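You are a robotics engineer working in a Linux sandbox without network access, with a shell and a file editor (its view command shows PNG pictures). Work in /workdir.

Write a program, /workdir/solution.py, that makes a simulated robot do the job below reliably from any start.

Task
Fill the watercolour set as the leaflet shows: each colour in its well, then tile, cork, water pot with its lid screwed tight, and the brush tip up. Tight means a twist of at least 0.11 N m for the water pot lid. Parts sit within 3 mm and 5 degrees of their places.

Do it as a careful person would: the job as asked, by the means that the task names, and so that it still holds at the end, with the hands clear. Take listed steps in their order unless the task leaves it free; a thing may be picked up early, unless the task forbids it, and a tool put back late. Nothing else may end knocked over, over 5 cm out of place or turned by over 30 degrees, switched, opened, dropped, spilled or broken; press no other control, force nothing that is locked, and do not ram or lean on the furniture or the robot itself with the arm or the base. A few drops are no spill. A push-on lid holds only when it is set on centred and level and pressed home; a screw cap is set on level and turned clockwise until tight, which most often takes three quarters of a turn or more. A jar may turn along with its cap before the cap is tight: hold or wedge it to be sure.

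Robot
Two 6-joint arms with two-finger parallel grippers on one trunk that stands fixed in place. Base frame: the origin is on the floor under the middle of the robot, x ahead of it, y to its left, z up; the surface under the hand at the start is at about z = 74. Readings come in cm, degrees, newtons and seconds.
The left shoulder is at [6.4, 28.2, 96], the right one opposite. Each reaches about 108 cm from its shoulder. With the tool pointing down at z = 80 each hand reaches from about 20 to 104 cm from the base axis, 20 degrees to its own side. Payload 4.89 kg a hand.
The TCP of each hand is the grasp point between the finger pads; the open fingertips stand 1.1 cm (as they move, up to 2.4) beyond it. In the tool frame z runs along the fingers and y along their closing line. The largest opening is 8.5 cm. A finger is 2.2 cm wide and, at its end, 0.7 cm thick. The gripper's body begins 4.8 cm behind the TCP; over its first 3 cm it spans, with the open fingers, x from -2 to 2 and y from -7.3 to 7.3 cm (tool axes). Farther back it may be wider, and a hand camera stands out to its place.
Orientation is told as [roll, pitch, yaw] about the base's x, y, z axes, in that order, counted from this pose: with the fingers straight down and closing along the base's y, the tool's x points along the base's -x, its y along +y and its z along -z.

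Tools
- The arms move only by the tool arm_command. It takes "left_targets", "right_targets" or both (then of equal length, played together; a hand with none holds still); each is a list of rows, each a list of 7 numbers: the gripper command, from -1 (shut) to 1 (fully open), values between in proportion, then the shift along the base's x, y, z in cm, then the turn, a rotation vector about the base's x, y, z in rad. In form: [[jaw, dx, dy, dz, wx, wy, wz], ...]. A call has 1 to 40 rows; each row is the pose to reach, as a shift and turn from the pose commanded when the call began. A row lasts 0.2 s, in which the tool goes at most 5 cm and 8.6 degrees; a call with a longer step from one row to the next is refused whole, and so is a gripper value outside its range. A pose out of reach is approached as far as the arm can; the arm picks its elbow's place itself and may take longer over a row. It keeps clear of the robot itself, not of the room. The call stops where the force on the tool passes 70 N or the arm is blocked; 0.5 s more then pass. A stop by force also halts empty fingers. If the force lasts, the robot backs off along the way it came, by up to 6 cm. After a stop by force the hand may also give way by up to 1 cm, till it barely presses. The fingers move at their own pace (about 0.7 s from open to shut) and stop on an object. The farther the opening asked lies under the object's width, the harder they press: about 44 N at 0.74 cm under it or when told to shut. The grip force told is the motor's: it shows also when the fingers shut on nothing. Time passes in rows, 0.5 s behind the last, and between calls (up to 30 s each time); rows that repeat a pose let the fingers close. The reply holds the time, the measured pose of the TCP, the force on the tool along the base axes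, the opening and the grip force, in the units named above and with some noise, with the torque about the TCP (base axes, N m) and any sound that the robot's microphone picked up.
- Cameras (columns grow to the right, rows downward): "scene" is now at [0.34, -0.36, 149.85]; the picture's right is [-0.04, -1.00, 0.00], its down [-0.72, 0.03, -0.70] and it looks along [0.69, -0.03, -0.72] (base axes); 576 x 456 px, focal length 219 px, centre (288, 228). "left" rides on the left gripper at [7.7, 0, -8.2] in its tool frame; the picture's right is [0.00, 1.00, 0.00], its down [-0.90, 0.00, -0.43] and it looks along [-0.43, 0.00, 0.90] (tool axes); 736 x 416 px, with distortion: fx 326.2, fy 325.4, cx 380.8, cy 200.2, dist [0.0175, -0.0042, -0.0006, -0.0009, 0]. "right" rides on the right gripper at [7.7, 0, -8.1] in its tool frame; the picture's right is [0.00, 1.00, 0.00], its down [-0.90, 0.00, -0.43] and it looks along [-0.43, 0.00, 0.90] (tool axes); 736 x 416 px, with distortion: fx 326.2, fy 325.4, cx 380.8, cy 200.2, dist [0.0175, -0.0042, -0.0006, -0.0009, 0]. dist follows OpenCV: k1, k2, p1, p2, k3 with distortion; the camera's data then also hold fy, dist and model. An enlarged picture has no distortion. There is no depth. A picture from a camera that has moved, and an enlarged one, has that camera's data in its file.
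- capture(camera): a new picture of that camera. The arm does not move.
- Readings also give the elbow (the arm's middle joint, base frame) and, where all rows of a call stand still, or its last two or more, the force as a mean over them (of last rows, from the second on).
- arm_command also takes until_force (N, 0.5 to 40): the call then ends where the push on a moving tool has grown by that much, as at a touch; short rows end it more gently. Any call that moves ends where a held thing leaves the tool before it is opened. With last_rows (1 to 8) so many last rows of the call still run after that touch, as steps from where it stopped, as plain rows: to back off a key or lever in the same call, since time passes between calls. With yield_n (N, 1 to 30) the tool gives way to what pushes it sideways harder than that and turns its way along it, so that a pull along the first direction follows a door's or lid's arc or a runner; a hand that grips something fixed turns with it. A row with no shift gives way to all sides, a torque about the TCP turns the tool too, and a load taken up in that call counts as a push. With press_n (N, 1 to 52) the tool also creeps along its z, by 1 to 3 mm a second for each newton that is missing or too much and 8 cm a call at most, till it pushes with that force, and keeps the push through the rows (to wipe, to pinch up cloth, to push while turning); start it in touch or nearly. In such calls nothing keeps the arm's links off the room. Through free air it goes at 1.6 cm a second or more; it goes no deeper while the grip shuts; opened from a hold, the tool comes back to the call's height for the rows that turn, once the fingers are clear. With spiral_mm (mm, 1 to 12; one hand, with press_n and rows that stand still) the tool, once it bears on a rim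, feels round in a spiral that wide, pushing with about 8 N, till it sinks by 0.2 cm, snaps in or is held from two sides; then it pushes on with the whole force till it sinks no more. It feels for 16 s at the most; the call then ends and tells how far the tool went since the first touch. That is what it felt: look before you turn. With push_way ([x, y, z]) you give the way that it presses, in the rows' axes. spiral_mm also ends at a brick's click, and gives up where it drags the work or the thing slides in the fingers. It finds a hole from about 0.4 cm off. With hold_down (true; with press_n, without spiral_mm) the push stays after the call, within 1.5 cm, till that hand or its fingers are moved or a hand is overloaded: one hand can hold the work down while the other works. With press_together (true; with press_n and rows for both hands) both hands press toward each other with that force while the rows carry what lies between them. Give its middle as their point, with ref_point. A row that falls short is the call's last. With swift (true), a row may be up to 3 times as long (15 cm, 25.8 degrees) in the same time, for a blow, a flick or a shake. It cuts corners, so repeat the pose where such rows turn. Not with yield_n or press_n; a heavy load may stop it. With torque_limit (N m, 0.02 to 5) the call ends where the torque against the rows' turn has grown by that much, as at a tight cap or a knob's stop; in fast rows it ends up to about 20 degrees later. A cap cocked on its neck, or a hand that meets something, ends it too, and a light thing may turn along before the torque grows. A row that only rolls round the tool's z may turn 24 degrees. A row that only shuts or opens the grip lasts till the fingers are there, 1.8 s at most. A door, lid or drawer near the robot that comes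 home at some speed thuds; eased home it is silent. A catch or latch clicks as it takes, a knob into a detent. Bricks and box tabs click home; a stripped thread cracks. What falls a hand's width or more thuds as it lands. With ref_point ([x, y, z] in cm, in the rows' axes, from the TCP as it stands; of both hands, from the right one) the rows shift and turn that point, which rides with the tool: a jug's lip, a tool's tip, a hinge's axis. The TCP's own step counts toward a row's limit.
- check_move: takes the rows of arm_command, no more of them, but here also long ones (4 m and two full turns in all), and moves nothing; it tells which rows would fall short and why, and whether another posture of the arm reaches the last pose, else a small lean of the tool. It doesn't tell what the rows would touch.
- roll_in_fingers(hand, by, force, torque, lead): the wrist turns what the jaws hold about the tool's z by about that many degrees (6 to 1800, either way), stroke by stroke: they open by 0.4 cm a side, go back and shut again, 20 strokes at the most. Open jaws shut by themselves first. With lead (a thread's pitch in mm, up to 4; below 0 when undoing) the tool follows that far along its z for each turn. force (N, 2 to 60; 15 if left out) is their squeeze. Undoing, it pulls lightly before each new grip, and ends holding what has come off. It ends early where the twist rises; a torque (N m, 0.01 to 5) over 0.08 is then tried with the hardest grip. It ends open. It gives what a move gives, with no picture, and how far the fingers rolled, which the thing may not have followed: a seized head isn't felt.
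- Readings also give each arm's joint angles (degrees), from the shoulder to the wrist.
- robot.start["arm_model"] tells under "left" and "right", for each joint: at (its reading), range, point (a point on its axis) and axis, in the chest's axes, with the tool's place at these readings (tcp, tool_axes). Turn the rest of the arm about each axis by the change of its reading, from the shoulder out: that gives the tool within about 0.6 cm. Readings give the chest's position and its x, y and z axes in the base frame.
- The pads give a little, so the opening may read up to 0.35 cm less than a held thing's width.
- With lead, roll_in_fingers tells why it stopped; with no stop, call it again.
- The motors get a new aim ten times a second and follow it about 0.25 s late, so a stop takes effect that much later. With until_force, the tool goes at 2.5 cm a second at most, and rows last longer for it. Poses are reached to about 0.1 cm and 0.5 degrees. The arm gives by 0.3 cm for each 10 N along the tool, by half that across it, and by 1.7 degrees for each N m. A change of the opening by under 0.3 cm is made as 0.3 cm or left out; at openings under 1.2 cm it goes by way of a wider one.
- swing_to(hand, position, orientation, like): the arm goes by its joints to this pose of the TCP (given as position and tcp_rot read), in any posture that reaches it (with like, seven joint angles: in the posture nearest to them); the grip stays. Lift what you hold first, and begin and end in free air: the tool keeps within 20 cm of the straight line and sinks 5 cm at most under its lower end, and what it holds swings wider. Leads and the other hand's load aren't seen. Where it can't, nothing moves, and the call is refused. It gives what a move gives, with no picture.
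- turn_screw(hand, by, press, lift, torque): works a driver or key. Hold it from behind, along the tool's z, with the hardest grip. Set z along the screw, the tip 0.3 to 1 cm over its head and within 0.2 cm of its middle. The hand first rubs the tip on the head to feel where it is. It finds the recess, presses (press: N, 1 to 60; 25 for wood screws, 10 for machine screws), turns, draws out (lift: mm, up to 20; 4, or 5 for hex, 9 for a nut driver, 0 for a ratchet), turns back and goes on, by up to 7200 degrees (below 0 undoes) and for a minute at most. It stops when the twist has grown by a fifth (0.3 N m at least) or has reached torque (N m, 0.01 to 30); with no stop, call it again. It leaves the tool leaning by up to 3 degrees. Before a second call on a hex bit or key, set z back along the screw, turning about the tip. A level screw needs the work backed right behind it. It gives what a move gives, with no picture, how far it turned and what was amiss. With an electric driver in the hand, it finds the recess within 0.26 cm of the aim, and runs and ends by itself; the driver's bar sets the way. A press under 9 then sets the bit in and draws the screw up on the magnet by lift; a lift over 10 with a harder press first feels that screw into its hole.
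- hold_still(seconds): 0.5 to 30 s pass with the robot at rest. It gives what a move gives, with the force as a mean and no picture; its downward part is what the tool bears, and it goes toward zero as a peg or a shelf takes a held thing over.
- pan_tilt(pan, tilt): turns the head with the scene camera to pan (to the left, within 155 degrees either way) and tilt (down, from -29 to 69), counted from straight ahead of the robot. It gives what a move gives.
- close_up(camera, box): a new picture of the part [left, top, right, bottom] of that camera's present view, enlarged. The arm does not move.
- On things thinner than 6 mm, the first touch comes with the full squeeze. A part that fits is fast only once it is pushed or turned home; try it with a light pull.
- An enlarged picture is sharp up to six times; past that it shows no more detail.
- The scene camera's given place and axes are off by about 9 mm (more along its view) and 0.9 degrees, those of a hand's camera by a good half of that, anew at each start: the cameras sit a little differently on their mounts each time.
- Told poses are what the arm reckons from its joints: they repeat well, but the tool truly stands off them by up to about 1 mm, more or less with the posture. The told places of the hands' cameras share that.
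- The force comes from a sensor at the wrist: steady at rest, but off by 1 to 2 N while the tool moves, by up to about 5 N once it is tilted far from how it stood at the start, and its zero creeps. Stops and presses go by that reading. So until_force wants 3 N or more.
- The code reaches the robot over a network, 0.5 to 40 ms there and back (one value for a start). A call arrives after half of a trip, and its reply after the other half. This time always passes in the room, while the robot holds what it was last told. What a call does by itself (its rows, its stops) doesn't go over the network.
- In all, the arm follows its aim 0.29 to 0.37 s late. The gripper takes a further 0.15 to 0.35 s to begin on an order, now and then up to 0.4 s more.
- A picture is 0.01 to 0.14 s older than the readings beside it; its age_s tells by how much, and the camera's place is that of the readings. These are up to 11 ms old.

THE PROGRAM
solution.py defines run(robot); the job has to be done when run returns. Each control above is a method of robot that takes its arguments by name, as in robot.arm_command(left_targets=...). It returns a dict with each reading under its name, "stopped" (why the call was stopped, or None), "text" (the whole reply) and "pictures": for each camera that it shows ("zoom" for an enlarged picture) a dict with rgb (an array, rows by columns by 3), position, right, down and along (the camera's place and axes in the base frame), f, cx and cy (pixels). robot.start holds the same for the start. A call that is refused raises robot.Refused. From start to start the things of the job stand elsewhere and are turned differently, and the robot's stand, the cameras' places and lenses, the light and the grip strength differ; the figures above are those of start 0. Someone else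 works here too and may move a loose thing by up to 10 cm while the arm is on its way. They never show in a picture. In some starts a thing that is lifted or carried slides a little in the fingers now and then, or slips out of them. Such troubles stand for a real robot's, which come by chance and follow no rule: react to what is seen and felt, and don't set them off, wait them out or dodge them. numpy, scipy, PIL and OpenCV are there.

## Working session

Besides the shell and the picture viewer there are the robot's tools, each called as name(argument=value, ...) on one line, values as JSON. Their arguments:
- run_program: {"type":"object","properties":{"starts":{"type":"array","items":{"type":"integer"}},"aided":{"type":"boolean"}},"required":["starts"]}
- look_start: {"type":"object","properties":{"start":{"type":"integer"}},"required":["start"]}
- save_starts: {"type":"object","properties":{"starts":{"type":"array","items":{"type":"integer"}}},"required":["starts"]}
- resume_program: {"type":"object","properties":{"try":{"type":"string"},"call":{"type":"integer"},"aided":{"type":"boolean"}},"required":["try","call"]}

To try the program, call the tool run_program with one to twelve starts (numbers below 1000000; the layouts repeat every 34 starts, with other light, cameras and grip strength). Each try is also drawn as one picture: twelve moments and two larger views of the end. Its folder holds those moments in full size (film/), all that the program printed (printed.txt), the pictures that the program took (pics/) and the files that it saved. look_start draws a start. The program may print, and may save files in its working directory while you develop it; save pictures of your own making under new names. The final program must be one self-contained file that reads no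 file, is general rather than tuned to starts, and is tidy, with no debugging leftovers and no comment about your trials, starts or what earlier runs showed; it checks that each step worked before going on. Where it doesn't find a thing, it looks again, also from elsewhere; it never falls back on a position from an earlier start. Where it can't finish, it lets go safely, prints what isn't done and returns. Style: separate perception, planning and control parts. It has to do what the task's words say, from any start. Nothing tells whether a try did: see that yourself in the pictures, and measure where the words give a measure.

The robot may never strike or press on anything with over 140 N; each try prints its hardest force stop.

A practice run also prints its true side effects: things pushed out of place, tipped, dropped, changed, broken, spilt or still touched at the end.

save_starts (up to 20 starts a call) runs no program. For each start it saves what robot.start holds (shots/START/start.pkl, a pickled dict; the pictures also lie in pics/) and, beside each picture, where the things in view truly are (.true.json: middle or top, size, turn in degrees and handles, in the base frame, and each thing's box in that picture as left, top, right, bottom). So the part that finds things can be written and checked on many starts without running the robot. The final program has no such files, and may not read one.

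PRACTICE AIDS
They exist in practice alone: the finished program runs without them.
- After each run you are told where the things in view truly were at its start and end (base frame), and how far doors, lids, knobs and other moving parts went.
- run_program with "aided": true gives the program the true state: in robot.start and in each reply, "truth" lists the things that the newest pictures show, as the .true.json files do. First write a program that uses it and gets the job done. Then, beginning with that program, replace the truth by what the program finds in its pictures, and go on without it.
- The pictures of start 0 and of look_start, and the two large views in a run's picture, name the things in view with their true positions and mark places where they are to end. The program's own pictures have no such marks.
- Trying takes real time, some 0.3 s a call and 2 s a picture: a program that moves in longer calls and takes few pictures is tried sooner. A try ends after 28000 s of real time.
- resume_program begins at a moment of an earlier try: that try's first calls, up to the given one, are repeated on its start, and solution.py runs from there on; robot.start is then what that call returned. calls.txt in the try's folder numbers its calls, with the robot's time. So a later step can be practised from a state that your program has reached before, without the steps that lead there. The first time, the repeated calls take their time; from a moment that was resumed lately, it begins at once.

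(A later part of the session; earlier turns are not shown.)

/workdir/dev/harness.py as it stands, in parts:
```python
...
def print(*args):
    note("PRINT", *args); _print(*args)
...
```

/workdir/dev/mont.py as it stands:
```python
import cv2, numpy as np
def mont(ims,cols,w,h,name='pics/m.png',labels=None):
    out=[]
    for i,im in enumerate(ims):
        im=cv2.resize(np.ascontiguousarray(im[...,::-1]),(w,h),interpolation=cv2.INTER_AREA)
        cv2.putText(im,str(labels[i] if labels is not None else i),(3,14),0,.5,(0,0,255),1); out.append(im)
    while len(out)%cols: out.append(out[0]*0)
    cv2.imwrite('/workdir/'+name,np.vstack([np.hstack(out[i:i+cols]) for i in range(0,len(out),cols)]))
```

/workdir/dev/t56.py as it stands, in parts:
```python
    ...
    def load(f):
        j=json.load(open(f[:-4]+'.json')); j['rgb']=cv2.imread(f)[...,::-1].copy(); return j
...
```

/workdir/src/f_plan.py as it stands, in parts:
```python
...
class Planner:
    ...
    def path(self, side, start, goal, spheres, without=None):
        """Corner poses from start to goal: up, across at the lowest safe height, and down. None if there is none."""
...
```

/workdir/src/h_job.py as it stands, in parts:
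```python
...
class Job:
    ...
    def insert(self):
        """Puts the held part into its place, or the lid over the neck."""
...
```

```bash
cd /workdir && sed -n 1,330p src/h_job.py
```

```text
# --------------------------------------------------------------------------------------
# Control: the job, step by step
# --------------------------------------------------------------------------------------

SWEEP = ((10, 0), (10, 19), (10, 38), (-8, 38), (-8, 19), (-8, 0), (-8, -19), (10, -19), (10, -38), (-8, -38),
         (-26, -38), (-26, -19), (-26, 0), (-26, 19), (-26, 38))


class Load:
    """A part in a hand: its pose in the tool frame, and its width between the pads, now and once it lies square."""

    def __init__(self, side, thing, name, in_hand, width, narrowest):
        self.side, self.thing, self.name, self.shape = side, thing, name, thing.shape
        self.in_hand, self.width, self.narrowest = in_hand, width, narrowest

    def tool_for(self, pose):
        return pose @ inverse(self.in_hand)


class Job:
    """Runs the leaflet's steps. One arm works at a time; the other waits at the side."""

    def __init__(self, robot):
        self.rig = Rig(robot)
        self.place = self.planner = self.load = self.working = None
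        self.setbacks = 0

    # Moving about

    def parking_pose(self, side):
        outward = self.rig.linkages[side].outward
        return pose_of((36, 54 * outward, 108), turn(Z, 20 * outward) @ TOOL_DOWN)

    def park(self):
        side = self.working
        if side:
            try:
                self.travel(side, self.parking_pose(side))
            except Setback:
                self.rig.lift(side, 12)
                self.rig.move(side, [self.parking_pose(side)], stride=3.0)
            self.working = None

    def travel(self, side, goal, opening=None):
        """Takes a hand, with what it holds, to a pose."""
        if self.working != side:
            self.park()
        self.working = side
        rig, load = self.rig, self.load
        if load:
            spheres = np.vstack([hand_spheres(load.width), load_spheres(load.shape, load.in_hand)])
        else:
            spheres = hand_spheres(max(rig.opening(side), opening or 0))
        corners = self.planner.path(side, rig.aims[side], goal, spheres, load and load.thing)
        if corners is None:
            raise Setback("there is no free path")
        stopped = rig.move(side, corners, opening, 3.5 if load else 4.5)
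        if stopped or gap_between(rig.tool(side), goal)[0] > 0.6:
            raise Setback(f"the hand didn't arrive ({stopped})")

    # Getting to know the workplace

    def start(self):
        rig = self.rig
        for side in SIDES:
            rig.move(side, [self.parking_pose(side)])
        self.working = None
        self.place = Workplace(*self.find_set())
        self.planner = Planner(rig.linkages, rig.cameras, self.place)
        rig.face(self.place.board[:3, 3] - 10 * X)
        overview = self.overview()
        self.calibrate(overview)
        self.take_stock(overview)
        self.search(STEPS)

    def find_set(self):
        """Rough poses of the board and the holder; the head looks round till it sees them."""
        for azimuth in (0, -35, 35, -70, 70):
            centre = turn(Z, azimuth) @ (72, 0, HOLDER_TOP)
            self.rig.face(centre)
            view = self.rig.panorama(Box(pose_of(centre, turn(Z, azimuth)), (33, 66, 0)).corners(), 650)
            holder = holder_as_told(view, centre, (28, 45), range(0, 360, 3))
            under = holder.pose[:3, 3] - Z * HOLDER_SIZE[2]
            board = find_slab(view, BOARD, under, (12, 28), np.arange(-45, 45, 1.5) + azimuth)
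            note("find_set", holder.support, board.support)
            if holder.support > 0.6 and board.support > 0.4:
                return levelled(board.pose, HOLDER_TOP - HOLDER_SIZE[2]), levelled(holder.pose, HOLDER_TOP)
        raise Setback("the holder isn't in sight")

    def overview(self):
        area = Box.between((-40, -52, 0), (26, 52, 2)).moved(self.place.board)
        return self.rig.panorama(area.corners(), 1250)

    def calibrate(self, overview):
        """Finds how the cameras sit on their mounts, from views of the holder."""
        rig, place = self.rig, self.place
        views = [overview]
        for side in SIDES:
            for tool in self.planner.calibration_views(side):
                self.travel(side, tool)
                views.append(rig.look_at(side, HOLDER.body.moved(place.holder).grown(-2 * (X + Y)), most=1.5))
        headings = heading(place.holder) + np.arange(-45, 46, 3)
        seen = [(view, holder_as_told(view, place.holder[:3, 3], (13, 13), headings)) for view in views]
        note("calibration", [round(fit.support, 2) for _, fit in seen])
        seen = [(view, fit) for view, fit in seen if fit.support > 0.6]
        if {view.camera for view, _ in seen} != set(rig.mounts):
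            raise Setback("a camera doesn't show the holder")
        holder, mounts = calibrate(*zip(*seen), levelled(seen[-1][1].pose))
        rig.mounts.update(mounts)
        place.move_holder(holder)
        overview.pose = overview.told @ rig.mounts["scene"]
        place.board = measure_board(overview, place.board, holder[2, 3] - HOLDER_SIZE[2])
        note("holder", holder[:3, 3], heading(holder), "board", place.board[:3, 3], heading(place.board))

    def take_stock(self, view):
        """Brings the list of things up to date from an overview. Seated parts are doubted only at the end,
        as till then a part that has slipped may lie over them."""
        place, finished = self.place, not self.undone()
        place.clutter, place.unnamed = find_clutter(view, place.board), []
        for thing in list(place.things):
            if not thing.seated_as and place.support_of(thing, view) < 0.55:
                note("gone", thing)
                place.things.remove(thing)
            elif finished and place.support_of(thing, view) < 0.4:
                note("gone", thing, thing.seated_as)
                thing.seated_as = None
        self.add_sightings(view)

    def add_sightings(self, view):
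        place, things = self.place, []
        seated = [thing.shape.body.moved(thing.pose).grown(0.1) for thing in place.things
                  if thing.seated_as and thing.shape is not POT and place.support_of(thing, view) > 0.6]
        for sighting in detect(view, [shape for shape in KINDS if place.wanted(shape)], place.ground, seated=seated):
            things.append(Thing(sighting.shape, sighting.pose, sighting.support))
            things[-1].note_paint(view, close=False)
        place.add(things)
        note("seen", [(name, thing, thing.support, thing.misfit(name)) for name, thing in place.naming().items() if thing in things])
        note("dropped", [(thing, thing.support) for thing in things if thing in place.unnamed], "explained", len(seated), sum(bool(t.seated_as) for t in place.things))

    def survey(self):
        """Looks over the whole workplace again, with the arms out of the way."""
        self.park()
        view = self.overview()
        self.refind_holder(view)
        self.take_stock(view)

    def refind_holder(self, view):
        """Follows the holder if a picture shows that it has been moved."""
        place = self.place
        slab, level = place.filled_holder(), place.holder[2, 3]
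        here = fit_pose(slab, place.holder, [view], 0.3, leeway(0.3, 0.2, spin=1.0, rise=0.05))
        if here.support < 0.7:
            rough = find_slab(view, slab, place.holder[:3, 3], (14, 14), heading(place.holder) + np.arange(-60, 61, 3))
            there = fit_pose(slab, levelled(rough.pose, level), [view], 0.7, leeway(1.0, 0.2, spin=3.0, rise=0.05))
            note("refind holder", here.support, there.support, there.pose[:3, 3])
            here = there if there.support > here.support + 0.1 else here
        if here.support > 0.55 and max(gap_between(here.pose, place.holder)) > 0.3:
            place.move_holder(here.pose)

    def look_down(self, point):
        """Looks for parts around a point with a hand's camera, after each setback from another side."""
        side_on = turn(Z, 110 * self.setbacks) @ X
        options = [(strain + 1.5 * (side != self.working) + 3 * direction @ side_on, side, tool) for side in SIDES
                   for tool, direction, strain in self.planner.viewpoints(side, point, (32,), (12, 28), (-30, 0, 30))]
        if options:
            _, side, tool = min(options, key=lambda option: option[0])
            self.travel(side, tool, MAX_OPENING)
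            self.add_sightings(self.rig.look_at(side, Box(pose_of(point), (11, 16, 1))))

    def search(self, names):
        """Looks closely at doubtful sightings, and over the whole workplace, till the named parts are found."""
        place = self.place
        spots = [place.holder[:3, 3]] + [carry(place.board, (x, y, 0)) for x, y in SWEEP]
        while spots and place.missing(names):
            missing = place.missing(names)
            doubtful = [thing for name, thing in place.naming().items() if name in missing and thing.doubts < 2]
            if doubtful:
                self.inspect(doubtful[0], *self.planner.nearest_arm(doubtful[0]))
            else:
                self.look_down(spots.pop(0))

    # Taking a part

    def inspect(self, thing, side, tool):
        """Measures a part from two directions; tells the pictures that it used, or None if the part isn't there."""
        place, views = self.place, []
        for viewpoint in self.planner.inspection_views(side, thing, tool):
            self.travel(side, viewpoint, MAX_OPENING)
            views.append(self.rig.look_at(side, thing.shape.body.moved(thing.pose).grown(2.2), most=3.0))
        fit = measure_part(thing.shape, thing.pose, views, place.ground, place.screens_around(thing))
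        note("inspect", thing, fit.supports, Thing(thing.shape, fit.pose, 0))
        faint = len(fit.supports) < 2 or min(fit.supports) < 0.3 or fit.support < 0.6 - 0.05 * min(thing.doubts, 3)
        if faint or place.is_seated(thing.shape, fit.pose):
            place.refute(thing)
            return None
        thing.pose, thing.support, thing.inspected = fit.pose, 1.0, True
        for view in views:
            thing.note_paint(view, close=True)
        note("colours", sorted((round(thing.misfit(name)), name) for name in PAINTS)[:2])
        return views

    def grasp(self, thing, name, transfer, views):
        """Closes the fingers on a part, after a last look from just above it."""
        rig, side, shape, grip = self.rig, transfer.side, thing.shape, transfer.grip
        self.travel(side, transfer.tool @ pose_of(-Z * STAND_OFF), transfer.opening)
        view = rig.look_at(side, shape.body.moved(thing.pose).grown(1.0), most=2.0)
        screens = self.place.screens_around(thing)
        views = [other for other in views if other.camera == side] + [view]
        fit = fit_pose(shape, thing.pose, views, 0.2, leeway(0.1, 0.5), screens)
        last = fit_pose(shape, fit.pose, [view], 0.2, leeway(0.1, 0.2, spin=1.0, rise=0.02), screens)
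        note("last look", fit.supports, last.support, step_between(thing.pose, last.pose))
        if last.support < 0.45:
            raise Setback("the part isn't where it was measured")
        tool = nearest_likeness(shape, last.pose, thing.pose) @ inverse(thing.pose) @ transfer.tool
        thing.pose = tool @ inverse(grip.pose)
        thing.note_paint(view, close=True)
        if self.place.naming().get(name) is not thing:
            raise Setback("the pan shows another paint from close by")
        if rig.move(side, [tool @ pose_of(-Z * (STAND_OFF - 0.5)), tool], stride=0.5, until_force=6.0):
            raise Setback("a finger touched something on the way down")
        rig.set_jaws(side, grip.width - SQUEEZE)
        note("gripped", rig.opening(side), grip.width, rig.readings[side + "_grasp_force"], step_between(tool, rig.tool(side)))
        width = float(np.clip(rig.opening(side), grip.width, grip.span))
        if not -0.45 < rig.opening(side) - width < 0.3:
            rig.set_jaws(side, transfer.opening)
            raise Setback("the fingers didn't close on the part")
        turned = grip.skew * (grip.span - width) / max(grip.span - grip.width, 1e-6)
        middle = pose_of(shape.body.pose[:3, 3])
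        in_hand = inverse(rig.tool(side)) @ thing.pose @ nudged(middle, np.r_[0, 0, 0, turned]) @ inverse(middle)
        in_hand[1, 3] += rig.grip_centre(side)[0] - middle_of(shape, in_hand)[1]
        self.load = Load(side, thing, name, in_hand, width, grip.width)
        rig.held_width[side] = width

    def draw_out(self, thing, drag):
        """Draws a part that leaves the fingers too little room toward the open, with their shut tips on its top."""
        rig, side = self.rig, drag.side
        note("drag", thing, side, drag.first, step_between(drag.first, drag.last))
        self.place.shunned.clear()
        rig.set_jaws(side, 0.0)
        self.travel(side, shifted(drag.first, 1.5 * Z))
        touched = rig.move(side, [shifted(drag.first, -0.6 * Z)], stride=0.15, settle=1, until_force=4.0)
        note("touch", bool(touched), step_between(drag.first, rig.tool(side)), rig.force(side))
        if not touched or rig.tool(side)[2, 3] > drag.first[2, 3] + 0.5:
            raise Setback("the fingertips don't meet the part's top")
        level, stroke = rig.tool(side)[2, 3], (drag.last - drag.first)[:3, 3]
        count = int(np.ceil(np.linalg.norm(stroke) / 2.0))
        for _ in range(count):
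            goal = shifted(rig.aims[side], stroke / count)
            rig.move(side, [goal], stride=0.25, press_n=DRAG_PRESS, push_way=[0.0, 0.0, -1.0])
            note("dragged", step_between(drag.last, rig.tool(side)), rig.force(side))
            if rig.tool(side)[2, 3] < level - 0.4:
                raise Setback("the fingertips slid off the part")
        rig.lift(side, STAND_OFF)
        thing.pose = drag.outcome

    def held_pose(self):
        return self.rig.tool(self.load.side) @ self.load.in_hand

    def holding(self):
        load = self.load
        return load is not None and load.narrowest - 0.45 < self.rig.opening(load.side) < load.width + 0.3

    def check_hold(self):
        if not self.holding():
            raise Setback("the part has slipped out")

    def measure_load(self, view):
        """Finds how the part sits in the fingers; tells whether the picture shows that."""
        self.check_hold()
        rig, load, tool = self.rig, self.load, self.rig.tool_in(view)
        pads, holder = Z * (fingertip(load.width) - 0.6), HOLDER.body.moved(self.place.holder).grown(-0.05)
        fit = fit_in_hand(load.shape, tool, load.in_hand, pads, rig.grip_centre(load.side)[1], view, [holder])
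        note("in hand", fit.supports, step_between(load.in_hand, inverse(tool) @ fit.pose), rig.grip_centre(load.side))
        if fit.support > 0.45:
            load.in_hand = nearest_likeness(load.shape, inverse(tool) @ fit.pose, load.in_hand)
        if fit.support > 0.7:
            rig.held_offsets[load.side].append(middle_of(load.shape, load.in_hand)[1])
        load.thing.pose = tool @ load.in_hand
        return fit.support > 0.45

    # Putting a part down

    def let_go(self, room):
        """Opens the fingers and draws the hand back."""
        rig, load = self.rig, self.load
        load.thing.pose = self.held_pose()
        rig.set_jaws(load.side, load.width + room)
        self.load, rig.held_width[load.side] = None, None
        rig.draw_back(load.side, STAND_OFF)

    def set_down(self, ups):
        """Sets the held part down on free, flat ground, with one of some axes up."""
        rig, load = self.rig, self.load
        stop = self.planner.resting_stop(load, ups)
        if stop is None:
            raise Setback("there is no room to set the part down")
        note("stop", stop)
        self.travel(load.side, load.tool_for(shifted(stop, 1.5 * Z)))
        self.measure_load(rig.look(load.side))
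        rig.move(load.side, [load.tool_for(shifted(stop, -0.3 * Z))], stride=0.15, settle=1, until_force=4.0)
        self.let_go(1.2)

    def put_aside(self):
        """Sets the held part down on free ground, or failing that on whatever is under it."""
        rig, load = self.rig, self.load
        up = up_axis(self.held_pose())
        try:
            rig.lift(load.side, 1.5)
            self.set_down([X] if load.shape is BRUSH else [Z] if up[2] > 0 else [Z, up])
        except Setback as setback:
            print(f"{load.name}: {setback}")
        if self.holding():
            rig.move(load.side, [shifted(rig.aims[load.side], -15 * Z)], stride=0.4, until_force=4.0)
            self.let_go(1.2)

    # Putting a part into its place

    def measure_holder(self, view):
        place = self.place
        screens = [box.grown(0.25) for thing in place.things for box in thing.boxes()
                   if not thing.seated_as and np.linalg.norm(thing.pose[:3, 3] - place.holder[:3, 3]) < 28]
        fit = follow_slab(place.filled_holder(), place.holder, view, screens)
        note("holder", fit.supports, step_between(place.holder, fit.pose))
        if fit.support < 0.5:
            raise Setback("the holder isn't where it was")
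        place.move_holder(fit.pose)

    def sight(self):
        """Measures the held part and its place in one picture."""
```

```bash
cd /workdir && cat dev/replay.py dev/t57.py dev/lib2.py dev/build.py; ls runs; ls shots | head -100; du -sh runs shots
```

```text
"""load(run): a fake robot that replays a logged try. python dev/replay.py runs/NNN replays with the present src."""
import sys,glob,pickle,cv2,numpy as np
sys.path.insert(0,'/workdir/dev')
from mont import *
def source(ns,d='src'):
    for f in sorted(glob.glob(f'/workdir/{d}/*.py'))+['/workdir/dev/harness.py']: exec(compile(open(f).read(),f,'exec'),ns)
class End(BaseException): pass
class Fake:
    class Refused(Exception): pass
    def __init__(s,run,until=10**9):
        run=glob.glob(f'/workdir/runs/{int(run):03d}_*')[0] if str(run).isdigit() else run
        s.log=pickle.load(open(run+'/log.pkl','rb')); s.until=until
        files=sorted((f for f in glob.glob(run+'/pics/*.png') if not f.split('/')[-1].startswith('000')),key=lambda f:int(f.split('/')[-1].split('_')[0]))
        n=sum(len(c[2]['pictures']) for c in s.log['calls'] if isinstance(c[2],dict)); files=files[len(files)-n:] if len(files)>n else files
        s.files={}
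        for i,(name,kw,r) in enumerate(s.log['calls']):
            for c in (r['pictures'] if isinstance(r,dict) else ()): s.files[i,c]=files.pop(0) if files else None
        s.start=s.log['start']; s.n=0
        for c,p in s.start['pictures'].items(): p['rgb']=cv2.imread(f'{run}/pics/000_{c}.png')[...,::-1].copy()
    def reply(s,i):
        r=dict(s.log['calls'][i][2]); r['pictures']={c:dict(p,rgb=cv2.imread(s.files[i,c])[...,::-1].copy()) for c,p in r['pictures'].items()}
        return r
    def image(s,n):
        "picture of call number n (1-based)"
        return list(s.reply(n-1)['pictures'].values())[0]['rgb']
    def __getattr__(s,name):
        def call(**kw):
            if s.n>=min(s.until,len(s.log['calls'])): raise End('end')
            if s.log['calls'][s.n][0]=='hold_still' and name!='hold_still': s.n+=1
            nm,k,r=s.log['calls'][s.n]
            if nm!=name: raise End(f'diverged at {s.n+1}: {name} for {nm}')
            s.n+=1
            if isinstance(r,str): raise s.Refused(r)
            return s.reply(s.n-1)
        return call
if __name__=='__main__':
    ns={'ECHO':True}; source(ns)
    try: ns['_run'](ns['_Recorder'](Fake(sys.argv[1],int(sys.argv[2]) if len(sys.argv)>2 else 10**9)))
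    except End as e: print(e)
import sys; sys.path.insert(0,'/workdir/dev')
from replay import *
ns={}; source(ns)
plain=ns['measure_part']; ims=[]
def mp(shape,pose,views,ground,screens):
    r=plain(shape,pose,views,ground,screens)
    f=ns['fit_pose'](shape,pose,views,0.5,screens=screens)
    print('measure',r.supports,'plain fit',np.round(f.supports,2))
    for v in views:
        ims.append((v.image*255).astype(np.uint8))
        out=[]
        for like in ns['likenesses'](shape,f.pose)[:4]:
            for i,face in enumerate(shape.faces):
                c=ns['face_colour'](v,face,like)
                if c is not None: out.append((i,np.round(c,2).tolist(),round(float((c+.02).max()/(c+.02).min()),2)))
        print('   ',v.camera,ns['colours_agree'](v,shape,f.pose),out)
    return r
ns['measure_part']=mp
try: ns['_run'](ns['_Recorder'](Fake(sys.argv[1])))
except End as e: print(e)
mont(ims,4,460,260)
import sys; sys.path.insert(0,'/workdir/dev')
from replay import *
ns={'ECHO':False}; source(ns)
globals().update({k:v for k,v in ns.items() if k not in('print','run','__name__')})
fmt=ns['_fmt']
def mkview(d):
    v=View.__new__(View); v.__dict__.update(d); v.image=d['image'].astype(np.float32)/255; v.blurs={}; v.screens=[Box(*b) for b in d['screens']]; return v
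def draw(v,shape,pose,screens=(),k=3,half=(110,110)):
    im=cv2.resize((255*np.clip(v.image*1.3,0,1)).astype(np.uint8),None,fx=k,fy=k,interpolation=cv2.INTER_CUBIC)
    pts=v.project(v.edges_of(shape,pose,screens).points)
    for p in pts: cv2.circle(im,(int((p[0]+.5)*k),int((p[1]+.5)*k)),1,(0,255,0),-1)
    c=(pts.max(0)+pts.min(0))/2 if len(pts) else v.size/2
    return cv2.getRectSubPix(im,(2*half[0]*k,2*half[1]*k),(float(c[0]*k),float(c[1]*k)))
def state(run,until):
    "planner, load from dev/t19.py's dump"
    S=pickle.load(open(f'/workdir/dev/state_{run}_{until}.pkl','rb'))
    K=dict(pan=PAN,tile=TILE,cork=CORK,pot=POT,lid=LID,brush=BRUSH)
    class R: start=S['start']
    rig=Rig(R); p=Workplace(S['board'],S['holder']); p.clutter=[Box(*b) for b in S['clutter']]
    for k,pose,s in S['things']:
        t=Thing(K[k],pose,1); t.seated_as=s; p.things.append(t)
    l=S['load']; l=l and Load(l[0],p.things[l[4]],l[1],l[2],l[3],l[3])
    return Planner(rig.linkages,rig.cameras,p),l
import sys,glob,re
src=''.join(open(f).read()+('\n' if not f.endswith('h_job.py') else '') for f in sorted(glob.glob('/workdir/src/*.py')))
if 'final' in sys.argv:
    src=re.sub(r'^ *note\(.*\)\n','',src,flags=re.M)
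else:
    src+=''.join(open(f).read() for f in sys.argv[1:])+open('/workdir/dev/harness.py').read()
open('/workdir/solution.py','w').write(src)
003_start0
004_start0
005_start0
006_start0
007_start0
008_start0
009_start0
010_start34
010_start42
011_start54
011_start59
012_start59
013_start35
013_start46
013_start76
014_start0
015_start0
015_start7
016_start7
017_start41
017_start43
017_start47
018_start104
018_start105
018_start106
018_start107
018_start108
018_start112
019_start108
019_start113
019_start116
019_start117
019_start118
019_start119
020_start120
020_start121
020_start123
020_start124
020_start125
020_start126
020_start128
021_start129
021_start130
021_start131
021_start132
021_start133
021_start134
021_start135
022_start122
022_start136
022_start137
022_start138
022_start139
022_start140
022_start144
022_start145
023_start1000
023_start1001
023_start1002
023_start1003
023_start1004
023_start1005
023_start1006
023_start1007
023_start1008
023_start1009
023_start1010
023_start1011
024_start1012
024_start1013
024_start1014
024_start1015
024_start1016
024_start1017
024_start1018
024_start1019
024_start1020
024_start1021
024_start1022
025_start1023
025_start1024
025_start1025
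025_start1026
025_start1027
025_start1028
025_start1029
025_start1030
025_start1031
025_start1032
025_start1033
026_start2000
026_start2009
026_start2016
027_start2009
027_start2016
027_start2017
028_start2009
028_start2017
029_start3000
029_start3001
029_start3002
029_start3003
029_start3004
029_start3005
029_start3006
029_start3007
029_start3008
029_start3009
029_start3010
029_start3011
030_start3002
030_start3009
030_start3011
030_start3012
030_start3013
030_start3014
030_start3015
030_start3016
030_start3017
030_start3018
030_start3019
030_start3020
031_start3021
031_start3022
031_start3023
031_start3024
031_start3025
031_start3026
031_start3027
031_start3028
031_start3029
031_start3030
031_start3031
031_start3032
032_start3028
033_start4012
033_start4013
033_start4014
033_start4015
033_start4016
033_start4017
033_start4018
033_start4019
033_start4020
033_start4021
033_start4022
033_start4023
035_start4017
036_start2001
036_start2002
036_start2003
036_start2004
037_start2005
037_start2006
037_start2007
037_start2008
038_start2010
038_start2011
038_start2012
038_start2013
039_start2011
039_start2014
039_start2015
039_start2018
039_start2019
039_start2020
040_start2011
041_start2011
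042_start4024
042_start4025
042_start4026
042_start4027
042_start4028
042_start4029
042_start4030
042_start4031
042_start4032
042_start4033
042_start4034
042_start4035
043_start4036
043_start4037
043_start4038
043_start4039
043_start4040
043_start4041
043_start4042
043_start4043
043_start4044
043_start4045
043_start4046
044_start4043
0
1
10
11
12
13
14
15
16
17
18
19
2
20
21
22
23
24
25
26
27
28
29
3
30
31
32
33
4
4017
5
6
7
8
9
11G	runs
130M	shots
```

```bash
cd /workdir && ls runs/043_start4043 runs/043_start4043/pics | head -80; cat runs/043_start4043/pics/0{20,21,22,23,24,25,26}*.json | head -60; head -50 runs/043_start4043/calls.txt | cut -c1-160
```

```text
runs/043_start4043:
calls.txt
film
film.png
pics
printed.txt
solution.py

runs/043_start4043/pics:
000_left.json
000_left.png
000_right.json
000_right.png
000_scene.json
000_scene.png
005_scene.json
005_scene.png
006_zoom.json
006_zoom.png
007_zoom.json
007_zoom.png
009_scene.json
009_scene.png
010_zoom.json
010_zoom.png
011_zoom.json
011_zoom.png
012_zoom.json
012_zoom.png
013_zoom.json
013_zoom.png
014_zoom.json
014_zoom.png
015_zoom.json
015_zoom.png
018_zoom.json
018_zoom.png
020_zoom.json
020_zoom.png
023_zoom.json
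023_zoom.png
025_zoom.json
025_zoom.png
028_zoom.json
028_zoom.png
032_zoom.json
032_zoom.png
034_zoom.json
034_zoom.png
036_zoom.json
036_zoom.png
039_zoom.json
039_zoom.png
041_zoom.json
041_zoom.png
045_zoom.json
045_zoom.png
048_zoom.json
048_zoom.png
052_scene.json
052_scene.png
053_zoom.json
053_zoom.png
054_zoom.json
054_zoom.png
055_zoom.json
055_zoom.png
056_zoom.json
056_zoom.png
057_zoom.json
057_zoom.png
058_zoom.json
058_zoom.png
061_zoom.json
061_zoom.png
063_zoom.json
063_zoom.png
065_zoom.json
065_zoom.png
068_zoom.json
{"position": [60.04, -1.65, 100.81], "right": [-0.8454, -0.1814, -0.5025], "down": [-0.0773, 0.9723, -0.2208], "along": [0.5286, -0.1478, -0.8359], "f": 450.5, "cx": 353.3, "cy": 269.7, "age_s": 0.035}{"position": [70.85, -10.94, 106.6], "right": [0.0009, 1.0, -0.0062], "down": [0.9414, 0.0013, 0.3372], "along": [0.3372, -0.0061, -0.9414], "f": 493.0, "cx": 363.9, "cy": 301.1, "age_s": 0.024}{"position": [59.94, -20.22, 100.67], "right": [0.8438, -0.1823, 0.5048], "down": [-0.0762, -0.9717, -0.2235], "along": [0.5312, 0.1502, -0.8338], "f": 450.6, "cx": 380.3, "cy": 271.0, "age_s": 0.037}1 2.4 s arm_command
2 5.4 s arm_command
3 6.6 s pan_tilt
4 6.6 s capture
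5 6.6 s close_up
6 6.7 s close_up
7 9.3 s pan_tilt
8 9.3 s capture
9 9.3 s close_up
10 9.4 s close_up
11 9.5 s close_up
12 9.5 s close_up
13 9.6 s close_up
14 9.7 s close_up
15 15.9 s arm_command
16 15.9 s close_up
17 19.1 s arm_command
18 19.1 s close_up
19 23.0 s arm_command
20 23.0 s close_up
21 26.9 s arm_command
22 26.9 s close_up
23 29.5 s arm_command
24 29.5 s close_up
25 33.7 s arm_command
26 38.8 s arm_command
27 38.8 s close_up
28 41.3 s arm_command
29 41.3 s close_up
30 43.5 s arm_command
31 43.5 s close_up
32 47.5 s arm_command
33 47.6 s close_up
34 50.2 s arm_command
35 50.2 s close_up
36 61.7 s arm_command
37 65.4 s arm_command
38 65.4 s close_up
39 68.4 s arm_command
40 68.4 s close_up
41 70.1 s arm_command
42 74.6 s arm_command
43 74.6 s capture
44 74.6 s close_up
45 74.7 s close_up
46 74.8 s close_up
47 74.8 s close_up
48 74.9 s close_up
49 75.0 s close_up
50 82.1 s arm_commandcat: 'runs/043_start4043/pics/021*.json': No such file or directory
cat: 'runs/043_start4043/pics/022*.json': No such file or directory
cat: 'runs/043_start4043/pics/024*.json': No such file or directory
cat: 'runs/043_start4043/pics/026*.json': No such file or directory
```

```bash
cd /workdir && cat src/c_shapes.py
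```

```text
# --------------------------------------------------------------------------------------
# Perception: shapes, and the edges that they show to a camera
# --------------------------------------------------------------------------------------

class Edges:
    """Points on edges, each with the edge's direction and, if known, the way to its brighter side."""

    def __init__(self, points, tangents, bright):
        self.points, self.tangents, self.bright = points, tangents, bright

    @classmethod
    def line(cls, start, end, spacing, bright=(0, 0, 0), trim=0.12):
        start, end = np.asarray(start, float), np.asarray(end, float)
        length = np.linalg.norm(end - start)
        count = max(1, int(round((length - 2 * trim) / spacing)))
        along = trim + (np.arange(count) + 0.5) / count * (length - 2 * trim)
        way = (end - start) / length
        return cls(start + along[:, None] * way, np.tile(way, (count, 1)), np.tile(bright, (count, 1)).astype(float))

    @classmethod
    def rectangle(cls, centre, size, spacing, outside=0, trim=0.12):
        """A level rectangle; `outside` is 1 if it is brighter outside and -1 if inside."""
        sides = []
        for axis, sign in itertools.product((0, 1), (-1, 1)):
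            out, way = np.eye(3)[axis] * sign, np.eye(3)[1 - axis] * size[1 - axis] / 2
            middle = centre + out * size[axis] / 2
            sides.append(cls.line(middle - way, middle + way, spacing, out * outside, trim))
        return cls.join(sides)

    @classmethod
    def circle(cls, centre, radius, spacing, outside=0):
        angles = np.linspace(0, 2 * np.pi, max(12, int(2 * np.pi * radius / spacing)), endpoint=False)
        out = np.column_stack([np.cos(angles), np.sin(angles), 0 * angles])
        return cls(centre + radius * out, np.cross(Z, out), out * outside)

    @classmethod
    def join(cls, many):
        many = [cls(*np.zeros((3, 0, 3)))] + list(many)
        return cls(*(np.vstack([getattr(edges, name) for edges in many]) for name in ("points", "tangents", "bright")))

    def only(self, keep):
        return Edges(self.points[keep], self.tangents[keep], self.bright[keep])

    def moved(self, pose):
        rotation = pose[:3, :3].T
        return Edges(carry(pose, self.points), self.tangents @ rotation, self.bright @ rotation)

    def past(self, eye, boxes):
        """The edges that none of the boxes hides."""
        keep = np.ones(len(self.points), bool)
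        for box in boxes:
            keep &= ~box.hides(eye, self.points)
        return self.only(keep)


class Face:
    """A flat patch of a shape that shows in one even colour: its frame (z outward) and its size."""

    def __init__(self, centre, normal, first_axis, size, oval=False):
        self.frame = pose_of(centre, np.column_stack([first_axis, np.cross(normal, first_axis), normal]))
        self.size, self.oval = np.array(size, float), oval

    def spots(self):
        """Points well inside the patch."""
        grid = np.array(list(itertools.product((-0.3, -0.15, 0, 0.15, 0.3), repeat=2))) * self.size
        return carry(self.frame, np.column_stack([grid, np.zeros(len(grid))]))


def bevelled(corner, normals, bevel, eye):
    """The shift from the sharp edge between two faces to the line that shows when that edge is bevelled."""
    facing = normals @ (eye - corner)
    if facing.min() > 0:
        return -bevel * normals.mean(axis=0)
    return -bevel * normals[facing.argmax() if facing.sum() > 0 else facing.argmin()]


class Block:
    """A box-shaped part with its origin in the middle of its bevelled foot."""

    folds = 2

    def __init__(self, size, bevel, bright_top=False):
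        self.size = np.array(size, float)
        self.body = Box(pose_of(Z * size[2] / 2), self.size / 2)
        self.boxes = [self.body]
        self.height = size[2]
        middle = Z * size[2] / 2
        self.faces = [Face(2 * middle, Z, X, size[:2]), Face(middle + X * size[0] / 2, X, Y, size[1:]),
                      Face(middle + Y * size[1] / 2, Y, X, size[::2])]
        self.lines = []
        for first, second in ((0, 1), (0, 2), (1, 2)):
            way = np.eye(3)[3 - first - second] * self.body.half
            for signs in itertools.product((-1, 1), repeat=2):
                normals = np.eye(3)[[first, second]] * np.array(signs)[:, None]
                centre = middle + normals.sum(axis=0) * self.body.half
                bright = -normals[0] * (bright_top and normals[1, 2] > 0)
                line = Edges.line(centre - way, centre + way, 0.3, bright)
                self.lines.append((centre, normals, bevel if normals[1, 2] < 0 else 0.02, line))

    def edges(self, eye):
        steep = unit(eye - Z * self.size[2])[2] > 0.6
        return Edges.join(
            Edges(line.points + bevelled(centre, normals, bevel, eye), line.tangents, steep * line.bright)
            for centre, normals, bevel, line in self.lines if (normals @ unit(eye - centre)).max() > 0.1)


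class Pan(Block):
    """A white box with a slightly raised cake of paint."""

    def __init__(self, size, bevel, cake):
        super().__init__(size, bevel, bright_top=True)
        self.height = size[2] + cake[2]
        self.cake = Box(pose_of(Z * (size[2] + cake[2] / 2)), np.array(cake) / 2)
        self.boxes = [Box(pose_of(Z * self.height / 2), (size[0] / 2, size[1] / 2, self.height / 2))]
        self.faces = [Face(Z * self.height, Z, X, cake[:2]), Face(0 * Z, -Z, X, size[:2])] + self.faces[1:]
        self.rim = Edges.rectangle(Z * size[2], (self.size[:2] + cake[:2]) / 2, 0.2, outside=1, trim=0.35)
        self.cake_sides = []
        for axis, sign in itertools.product((0, 1), (-1, 1)):
            out, way = np.eye(3)[axis] * sign, np.eye(3)[1 - axis] * cake[1 - axis] / 2
            foot = out * cake[axis] / 2 + Z * size[2]
            self.cake_sides.append((out, foot, Edges.line(foot - way, foot + way, 0.25, trim=0.2)))

    def edges(self, eye):
        shown = [super().edges(eye).past(eye, [self.cake])]
        rise = Z * (self.height - self.size[2])
        for out, foot, line in self.cake_sides if eye[2] > self.height else ():
            sight = unit(eye - foot)
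            outward = out - sight * (sight @ out)
            lift = rise + bevelled(foot + rise, np.array([out, Z]), 0.05, eye) if sight @ out < 0 else 0
            shown.append(Edges(line.points + lift, line.tangents, line.bright + outward))
        return Edges.join(shown)


class Round:
    """A part turned about its z axis. `profile` lists (z, radius); `seams` are the entries where its shade changes."""

    folds = 24

    def __init__(self, profile, seams):
        self.profile, self.seams = np.array(profile, float), seams
        self.height, width = self.profile[-1, 0], 2 * self.profile[:, 1].max()
        self.size = np.array([width, width, self.height])
        self.body = Box(pose_of(Z * self.height / 2), self.size / 2)
        self.rings = [Edges.circle(Z * z, radius, min(0.25, radius / 4)) for z, radius in self.profile]
        self.boxes = [Box(pose_of(Z * (z0 + z1) / 2, turn(Z, angle)), (0.97 * radius, 0.42 * radius, (z1 - z0) / 2))
                      for (z0, r0), (z1, r1) in zip(self.profile, self.profile[1:])
                      for radius in [max(r0, r1)] for angle in (0, 45, 90, 135)]
        self.faces = [Face(Z * self.height, Z, X, (width, width), oval=True)]
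        rises = np.diff(self.profile, axis=0)
        self.normals = np.vstack([(0, -1), unit(rises * (1, -1)), (0, 1)])

    def edges(self, eye):
        shown = []
        for index, ring in enumerate(self.rings):
            sight = unit(eye - ring.points)
            outward = (sight * np.cross(ring.tangents, Z)).sum(axis=1)
            below, above = self.normals[index:index + 2] @ np.array([outward, sight[:, 2]])
            shown.append(ring.only((np.maximum(below, above) > 0.12) & ((below * above < 0) | (index in self.seams))))
        azimuth, away = np.arctan2(eye[1], eye[0]), np.hypot(eye[0], eye[1])
        for (z0, r0), (z1, r1) in zip(self.profile, self.profile[1:]):
            cosine = (r0 + (r1 - r0) * (eye[2] - z0) / (z1 - z0)) / max(away, 1e-6)
            if abs(cosine) < 0.8:
                for angle in azimuth + np.array([-1, 1]) * np.arccos(cosine):
                    out = np.array([np.cos(angle), np.sin(angle), 0.0])
                    shown.append(Edges.line(r0 * out + z0 * Z, r1 * out + z1 * Z, 0.25))
        return Edges.join(shown)


class Pot(Block):
    """A square block with a round, open neck."""

    folds = 4

    def __init__(self, size, bevel, height, neck_radius, mouth_radius):
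        super().__init__(size, bevel)
        self.neck = Round([(size[2], neck_radius), (height, neck_radius)], seams=[1])
        self.mouth = Edges.circle(Z * height, mouth_radius, 0.25, outside=1)
        self.boxes = [self.body] + self.neck.boxes
        self.height = height
        self.faces = [self.faces[1], Face(Z * height, Z, X, (2 * mouth_radius,) * 2, oval=True)]

    def edges(self, eye):
        body = super().edges(eye).past(eye, self.neck.boxes)
        neck = self.neck.edges(eye)
        neck = neck.only(neck.points[:, 2] > self.size[2] + 0.05).past(eye, [self.body.grown(-0.05)])
        return Edges.join([body, neck] + ([self.mouth] if unit(eye - Z * self.height)[2] > 0.2 else []))


class Slab:
    """A flat thing with its origin in the middle of its top, marks on it, and parts that ride on it."""

    def __init__(self, size, marks=(), riders=()):
        self.size = size
        self.body = Box(pose_of(-Z * size[2] / 2), np.array(size) / 2)
        self.marks, self.riders = list(marks), list(riders)
        self.own = Edges.join([Edges.rectangle(np.zeros(3), size, 0.7)] + self.marks)

    def bearing(self, riders):
        return Slab(self.size, self.marks, riders)

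    def edges(self, eye):
        parts = [shape.edges(carry(inverse(pose), eye)).moved(pose) for shape, pose in self.riders]
        owners = np.array([owner for owner, part in enumerate(parts) for _ in part.points])
        covers = [(owner, box.moved(pose)) for owner, (shape, pose) in enumerate(self.riders) for box in shape.boxes]
        riding = Edges.join(parts)
        keep = riding.points[:, 2] > 0.5
        for owner, box in covers:
            keep &= (owners == owner) | ~box.hides(eye, riding.points)
        return Edges.join([self.own.past(eye, [box.grown(0.25) for _, box in covers]), riding.only(keep)])


PAN = Pan((4.0, 2.6, 1.4), 0.1, cake=(3.72, 2.32, 0.14))
TILE = Block((5.0, 8.6, 1.6), 0.1)
CORK = Block((5.0, 3.6, 2.2), 0.18)
POT = Pot((4.6, 4.6, 3.0), 0.14, height=4.1, neck_radius=1.8, mouth_radius=1.54)
LID = Round([(0.05, 2.14), (1.38, 2.14)], seams=[0, 1])
BRUSH = Round([(0, 0.48), (0.15, 0.635), (6.96, 0.635), (7.65, 0.49), (9.45, 0.4), (10.17, 0.45), (11.75, 0.06)],
              seams=[0, 3, 4])
KINDS = (PAN, TILE, CORK, POT, LID, BRUSH)
SHAPES = {**dict.fromkeys(PAINTS, PAN), "tile": TILE, "cork": CORK, "pot": POT, "lid": LID, "brush": BRUSH}

BOARD = Slab(BOARD_SIZE)
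HOLDER = Slab(HOLDER_SIZE,
              [Edges.circle(np.r_[place, 0], 0.69, 0.15, outside=1) if name == "brush" else
               Edges.rectangle(np.r_[place, 0], SHAPES[name].size[:2] + 0.16, 0.4, outside=1)
               for name, place in PLACES.items()])


def likenesses(shape, pose):
    """All poses in which the shape looks and fits the same."""
    return [pose @ pose_of(rotation=turn(Z, 360 * fold / shape.folds)) for fold in range(shape.folds)]


def nearest_likeness(shape, pose, other):
    """The likeness of a pose that is turned least from another pose."""
    if isinstance(shape, Round):
        return pose_of(pose[:3, 3], align(other[:3, 2], pose[:3, 2]) @ other[:3, :3])
    return min(likenesses(shape, pose), key=lambda like: gap_between(like, other)[1])


def middle_of(shape, pose):
    return carry(pose, shape.body.pose[:3, 3])


def sag_of(shape, rotation):
    """How far a shape's lowest point lies under its middle."""
    if isinstance(shape, Round):
        return abs(rotation[2, 2]) * shape.body.half[2] + np.hypot(*rotation[2, :2]) * shape.body.half[0]
    return np.abs(rotation[2]) @ shape.body.half
```

```bash
cd /workdir && nproc && cat > dev/t58.py <<'EOF'
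"wood colour per camera for every run"
import sys,glob,json,cv2,numpy as np,pickle
rows={}
for run in sorted(glob.glob('/workdir/runs/0[1-4]*')):
    st=int(run.split('start')[-1])
    if st in rows or int(run.split('/')[-1][:3])<17: continue
    fs=sorted(glob.glob(run+'/pics/*_zoom.json'))[:24]
    if len(fs)<12: continue
    js=[json.load(open(f)) for f in fs]
    hand=[i for i,j in enumerate(js) if j['position'][2]<130][:4]
    if len(hand)<4: continue
    def axes(j): return np.array([j['right'],j['down'],j['along']]).T,np.array(j['position'])
    pts=[]
    for i in hand:
        j=js[i]; R,p=axes(j); im=cv2.imread(fs[i][:-4]+'png'); h,w=im.shape[:2]
        ray=R@[(w/2-j['cx'])/j['f'],(h/2-j['cy'])/j['f'],1]; pts.append(p+ray*(77.1-p[2])/ray[2])
    c=np.median(pts,axis=0)
    g=np.array([c+(x,y,0) for x in np.linspace(-6,6,25) for y in np.linspace(-7,7,25)])
    def col(i):
        j=js[i]; R,p=axes(j); im=cv2.imread(fs[i][:-4]+'png')[...,::-1]; h,w=im.shape[:2]
        l=(g-p)@R; px=(l[:,:2]/l[:,2:]*j['f']+(j['cx'],j['cy'])).round().astype(int)
        ok=(px>=0).all(1)&(px<(w,h)).all(1)
        return im[px[ok,1],px[ok,0]]/255
    sc=np.vstack([col(i) for i in range(2,hand[0])])
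    rows[st]=(run,np.array([np.median(sc,0)]+[np.median(col(i),0) for i in hand]))
pickle.dump(rows,open('/workdir/dev/wood.pkl','wb'))
A=np.array([r[1] for r in rows.values()])
print(A.shape)
ch=np.log(A/A[...,1:2])[...,[0,2]]
np.set_printoptions(precision=3,suppress=True,linewidth=200)
print('median colour',np.median(A,0))
print('median chroma',np.exp(np.median(ch,0)))
print('sd',ch.std(0))
print('same camera diff sd',(ch[:,1]-ch[:,2]).std(0),(ch[:,3]-ch[:,4]).std(0))
print('corr',np.corrcoef(ch[:,[0,1,3],0].T),np.corrcoef(ch[:,[0,1,3],1].T))
rb=ch[...,0]-ch[...,1]; rb-=np.median(rb)
order=np.argsort(-np.abs(rb).max(1))
for k in order[:25]: print(list(rows)[k],np.exp(rb[k]),A[k,:,1])
print('green level pct',np.percentile(A[...,1],[0,5,50,95,100],axis=0))
EOF
python3 dev/t58.py
```

```text
2
(159, 5, 3)
median colour [[0.769 0.651 0.471]
 [0.784 0.686 0.525]
 [0.749 0.635 0.455]
 [0.733 0.631 0.467]
 [0.78  0.659 0.486]]
median chroma [[1.183 0.716]
 [1.155 0.767]
 [1.182 0.718]
 [1.163 0.745]
 [1.173 0.732]]
sd [[0.034 0.039]
 [0.041 0.042]
 [0.041 0.042]
 [0.042 0.041]
 [0.042 0.044]]
same camera diff sd [0.01  0.023] [0.011 0.021]
corr [[1.    0.418 0.44 ]
 [0.418 1.    0.971]
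 [0.44  0.971 1.   ]] [[1.    0.648 0.702]
 [0.648 1.    0.851]
 [0.702 0.851 1.   ]]
4043 [1.092 1.395 1.55  1.489 1.537] [0.718 0.631 0.545 0.514 0.561]
137 [1.126 1.163 1.306 1.255 1.284] [0.592 0.71  0.596 0.624 0.647]
1013 [1.12  1.164 1.29  1.241 1.276] [0.588 0.545 0.541 0.514 0.537]
2020 [0.886 0.788 0.883 0.85  0.877] [0.551 0.627 0.553 0.533 0.525]
2019 [0.927 0.79  0.854 0.817 0.856] [0.675 0.671 0.659 0.702 0.659]
2008 [1.261 0.883 1.004 0.951 0.973] [0.631 0.859 0.737 0.706 0.788]
3002 [0.946 0.804 0.892 0.847 0.87 ] [0.714 0.725 0.655 0.608 0.639]
4037 [0.909 0.807 0.866 0.834 0.862] [0.702 0.765 0.635 0.631 0.678]
2000 [1.231 0.972 1.111 1.049 1.086] [0.765 0.847 0.773 0.682 0.753]
4042 [1.228 1.055 1.085 1.044 1.081] [0.553 0.635 0.529 0.529 0.576]
3000 [0.974 0.815 0.88  0.848 0.877] [0.565 0.82  0.765 0.733 0.749]
3019 [1.222 0.978 1.111 1.061 1.088] [0.682 0.824 0.757 0.737 0.745]
131 [1.136 1.111 1.22  1.161 1.103] [0.667 0.624 0.643 0.659 0.702]
1010 [1.205 1.012 1.113 1.067 1.085] [0.6   0.651 0.604 0.604 0.659]
1021 [1.203 1.125 1.159 1.118 1.139] [0.647 0.682 0.604 0.573 0.655]
2016 [1.002 0.832 0.896 0.861 0.891] [0.69  0.804 0.745 0.725 0.753]
4030 [1.201 0.988 1.097 1.036 1.077] [0.631 0.651 0.62  0.576 0.663]
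107 [0.923 0.854 0.871 0.835 0.863] [0.706 0.639 0.678 0.69  0.737]
129 [1.095 1.068 1.194 1.134 1.167] [0.612 0.702 0.584 0.655 0.678]
4019 [0.984 0.845 0.932 0.886 0.911] [0.565 0.62  0.525 0.553 0.565]
4039 [1.182 0.982 1.087 1.044 1.073] [0.643 0.765 0.655 0.655 0.729]
3031 [0.994 0.851 0.944 0.904 0.929] [0.627 0.761 0.655 0.588 0.635]
1008 [1.01  0.854 0.955 0.911 0.936] [0.631 0.69  0.6   0.588 0.616]
2001 [0.874 0.867 0.918 0.877 0.855] [0.651 0.686 0.675 0.702 0.792]
4023 [1.17  1.042 1.128 1.069 1.023] [0.592 0.604 0.624 0.537 0.686]
green level pct [[0.478 0.506 0.439 0.475 0.455]
 [0.553 0.572 0.533 0.533 0.557]
 [0.651 0.686 0.635 0.631 0.659]
 [0.757 0.82  0.757 0.742 0.778]
 [0.839 0.867 0.847 0.871 0.91 ]]
```

```bash
cd /workdir && ls shots/0 shots/0/pics && python3 -c "
import json
d=json.load(open('shots/0/pics/000_scene.true.json'))
d=d if isinstance(d,list) else list(d.values())[0]
for t in d: print(t)
" | cut -c1-260 | head -30; python3 - <<'EOF'
import sys; sys.path.insert(0,'/workdir/dev')
from mont import *
import cv2,glob
ims=[]
for run in ('043_start4043','022_start137','043_start4037'):
    fs=sorted(glob.glob(f'/workdir/runs/{run}/pics/*_zoom.png'))
    for i in (4,8,11): ims.append(cv2.imread(fs[i])[...,::-1])
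mont(ims,3,520,300)
EOF
```

```text
shots/0:
pics
start.pkl

shots/0/pics:
000_left.json
000_left.png
000_left.true.json
000_right.json
000_right.png
000_right.true.json
000_scene.json
000_scene.png
000_scene.true.jsonTraceback (most recent call last):
  File "<string>", line 5, in <module>
    for t in d: print(t)
             ^
TypeError: 'float' object is not iterable
```

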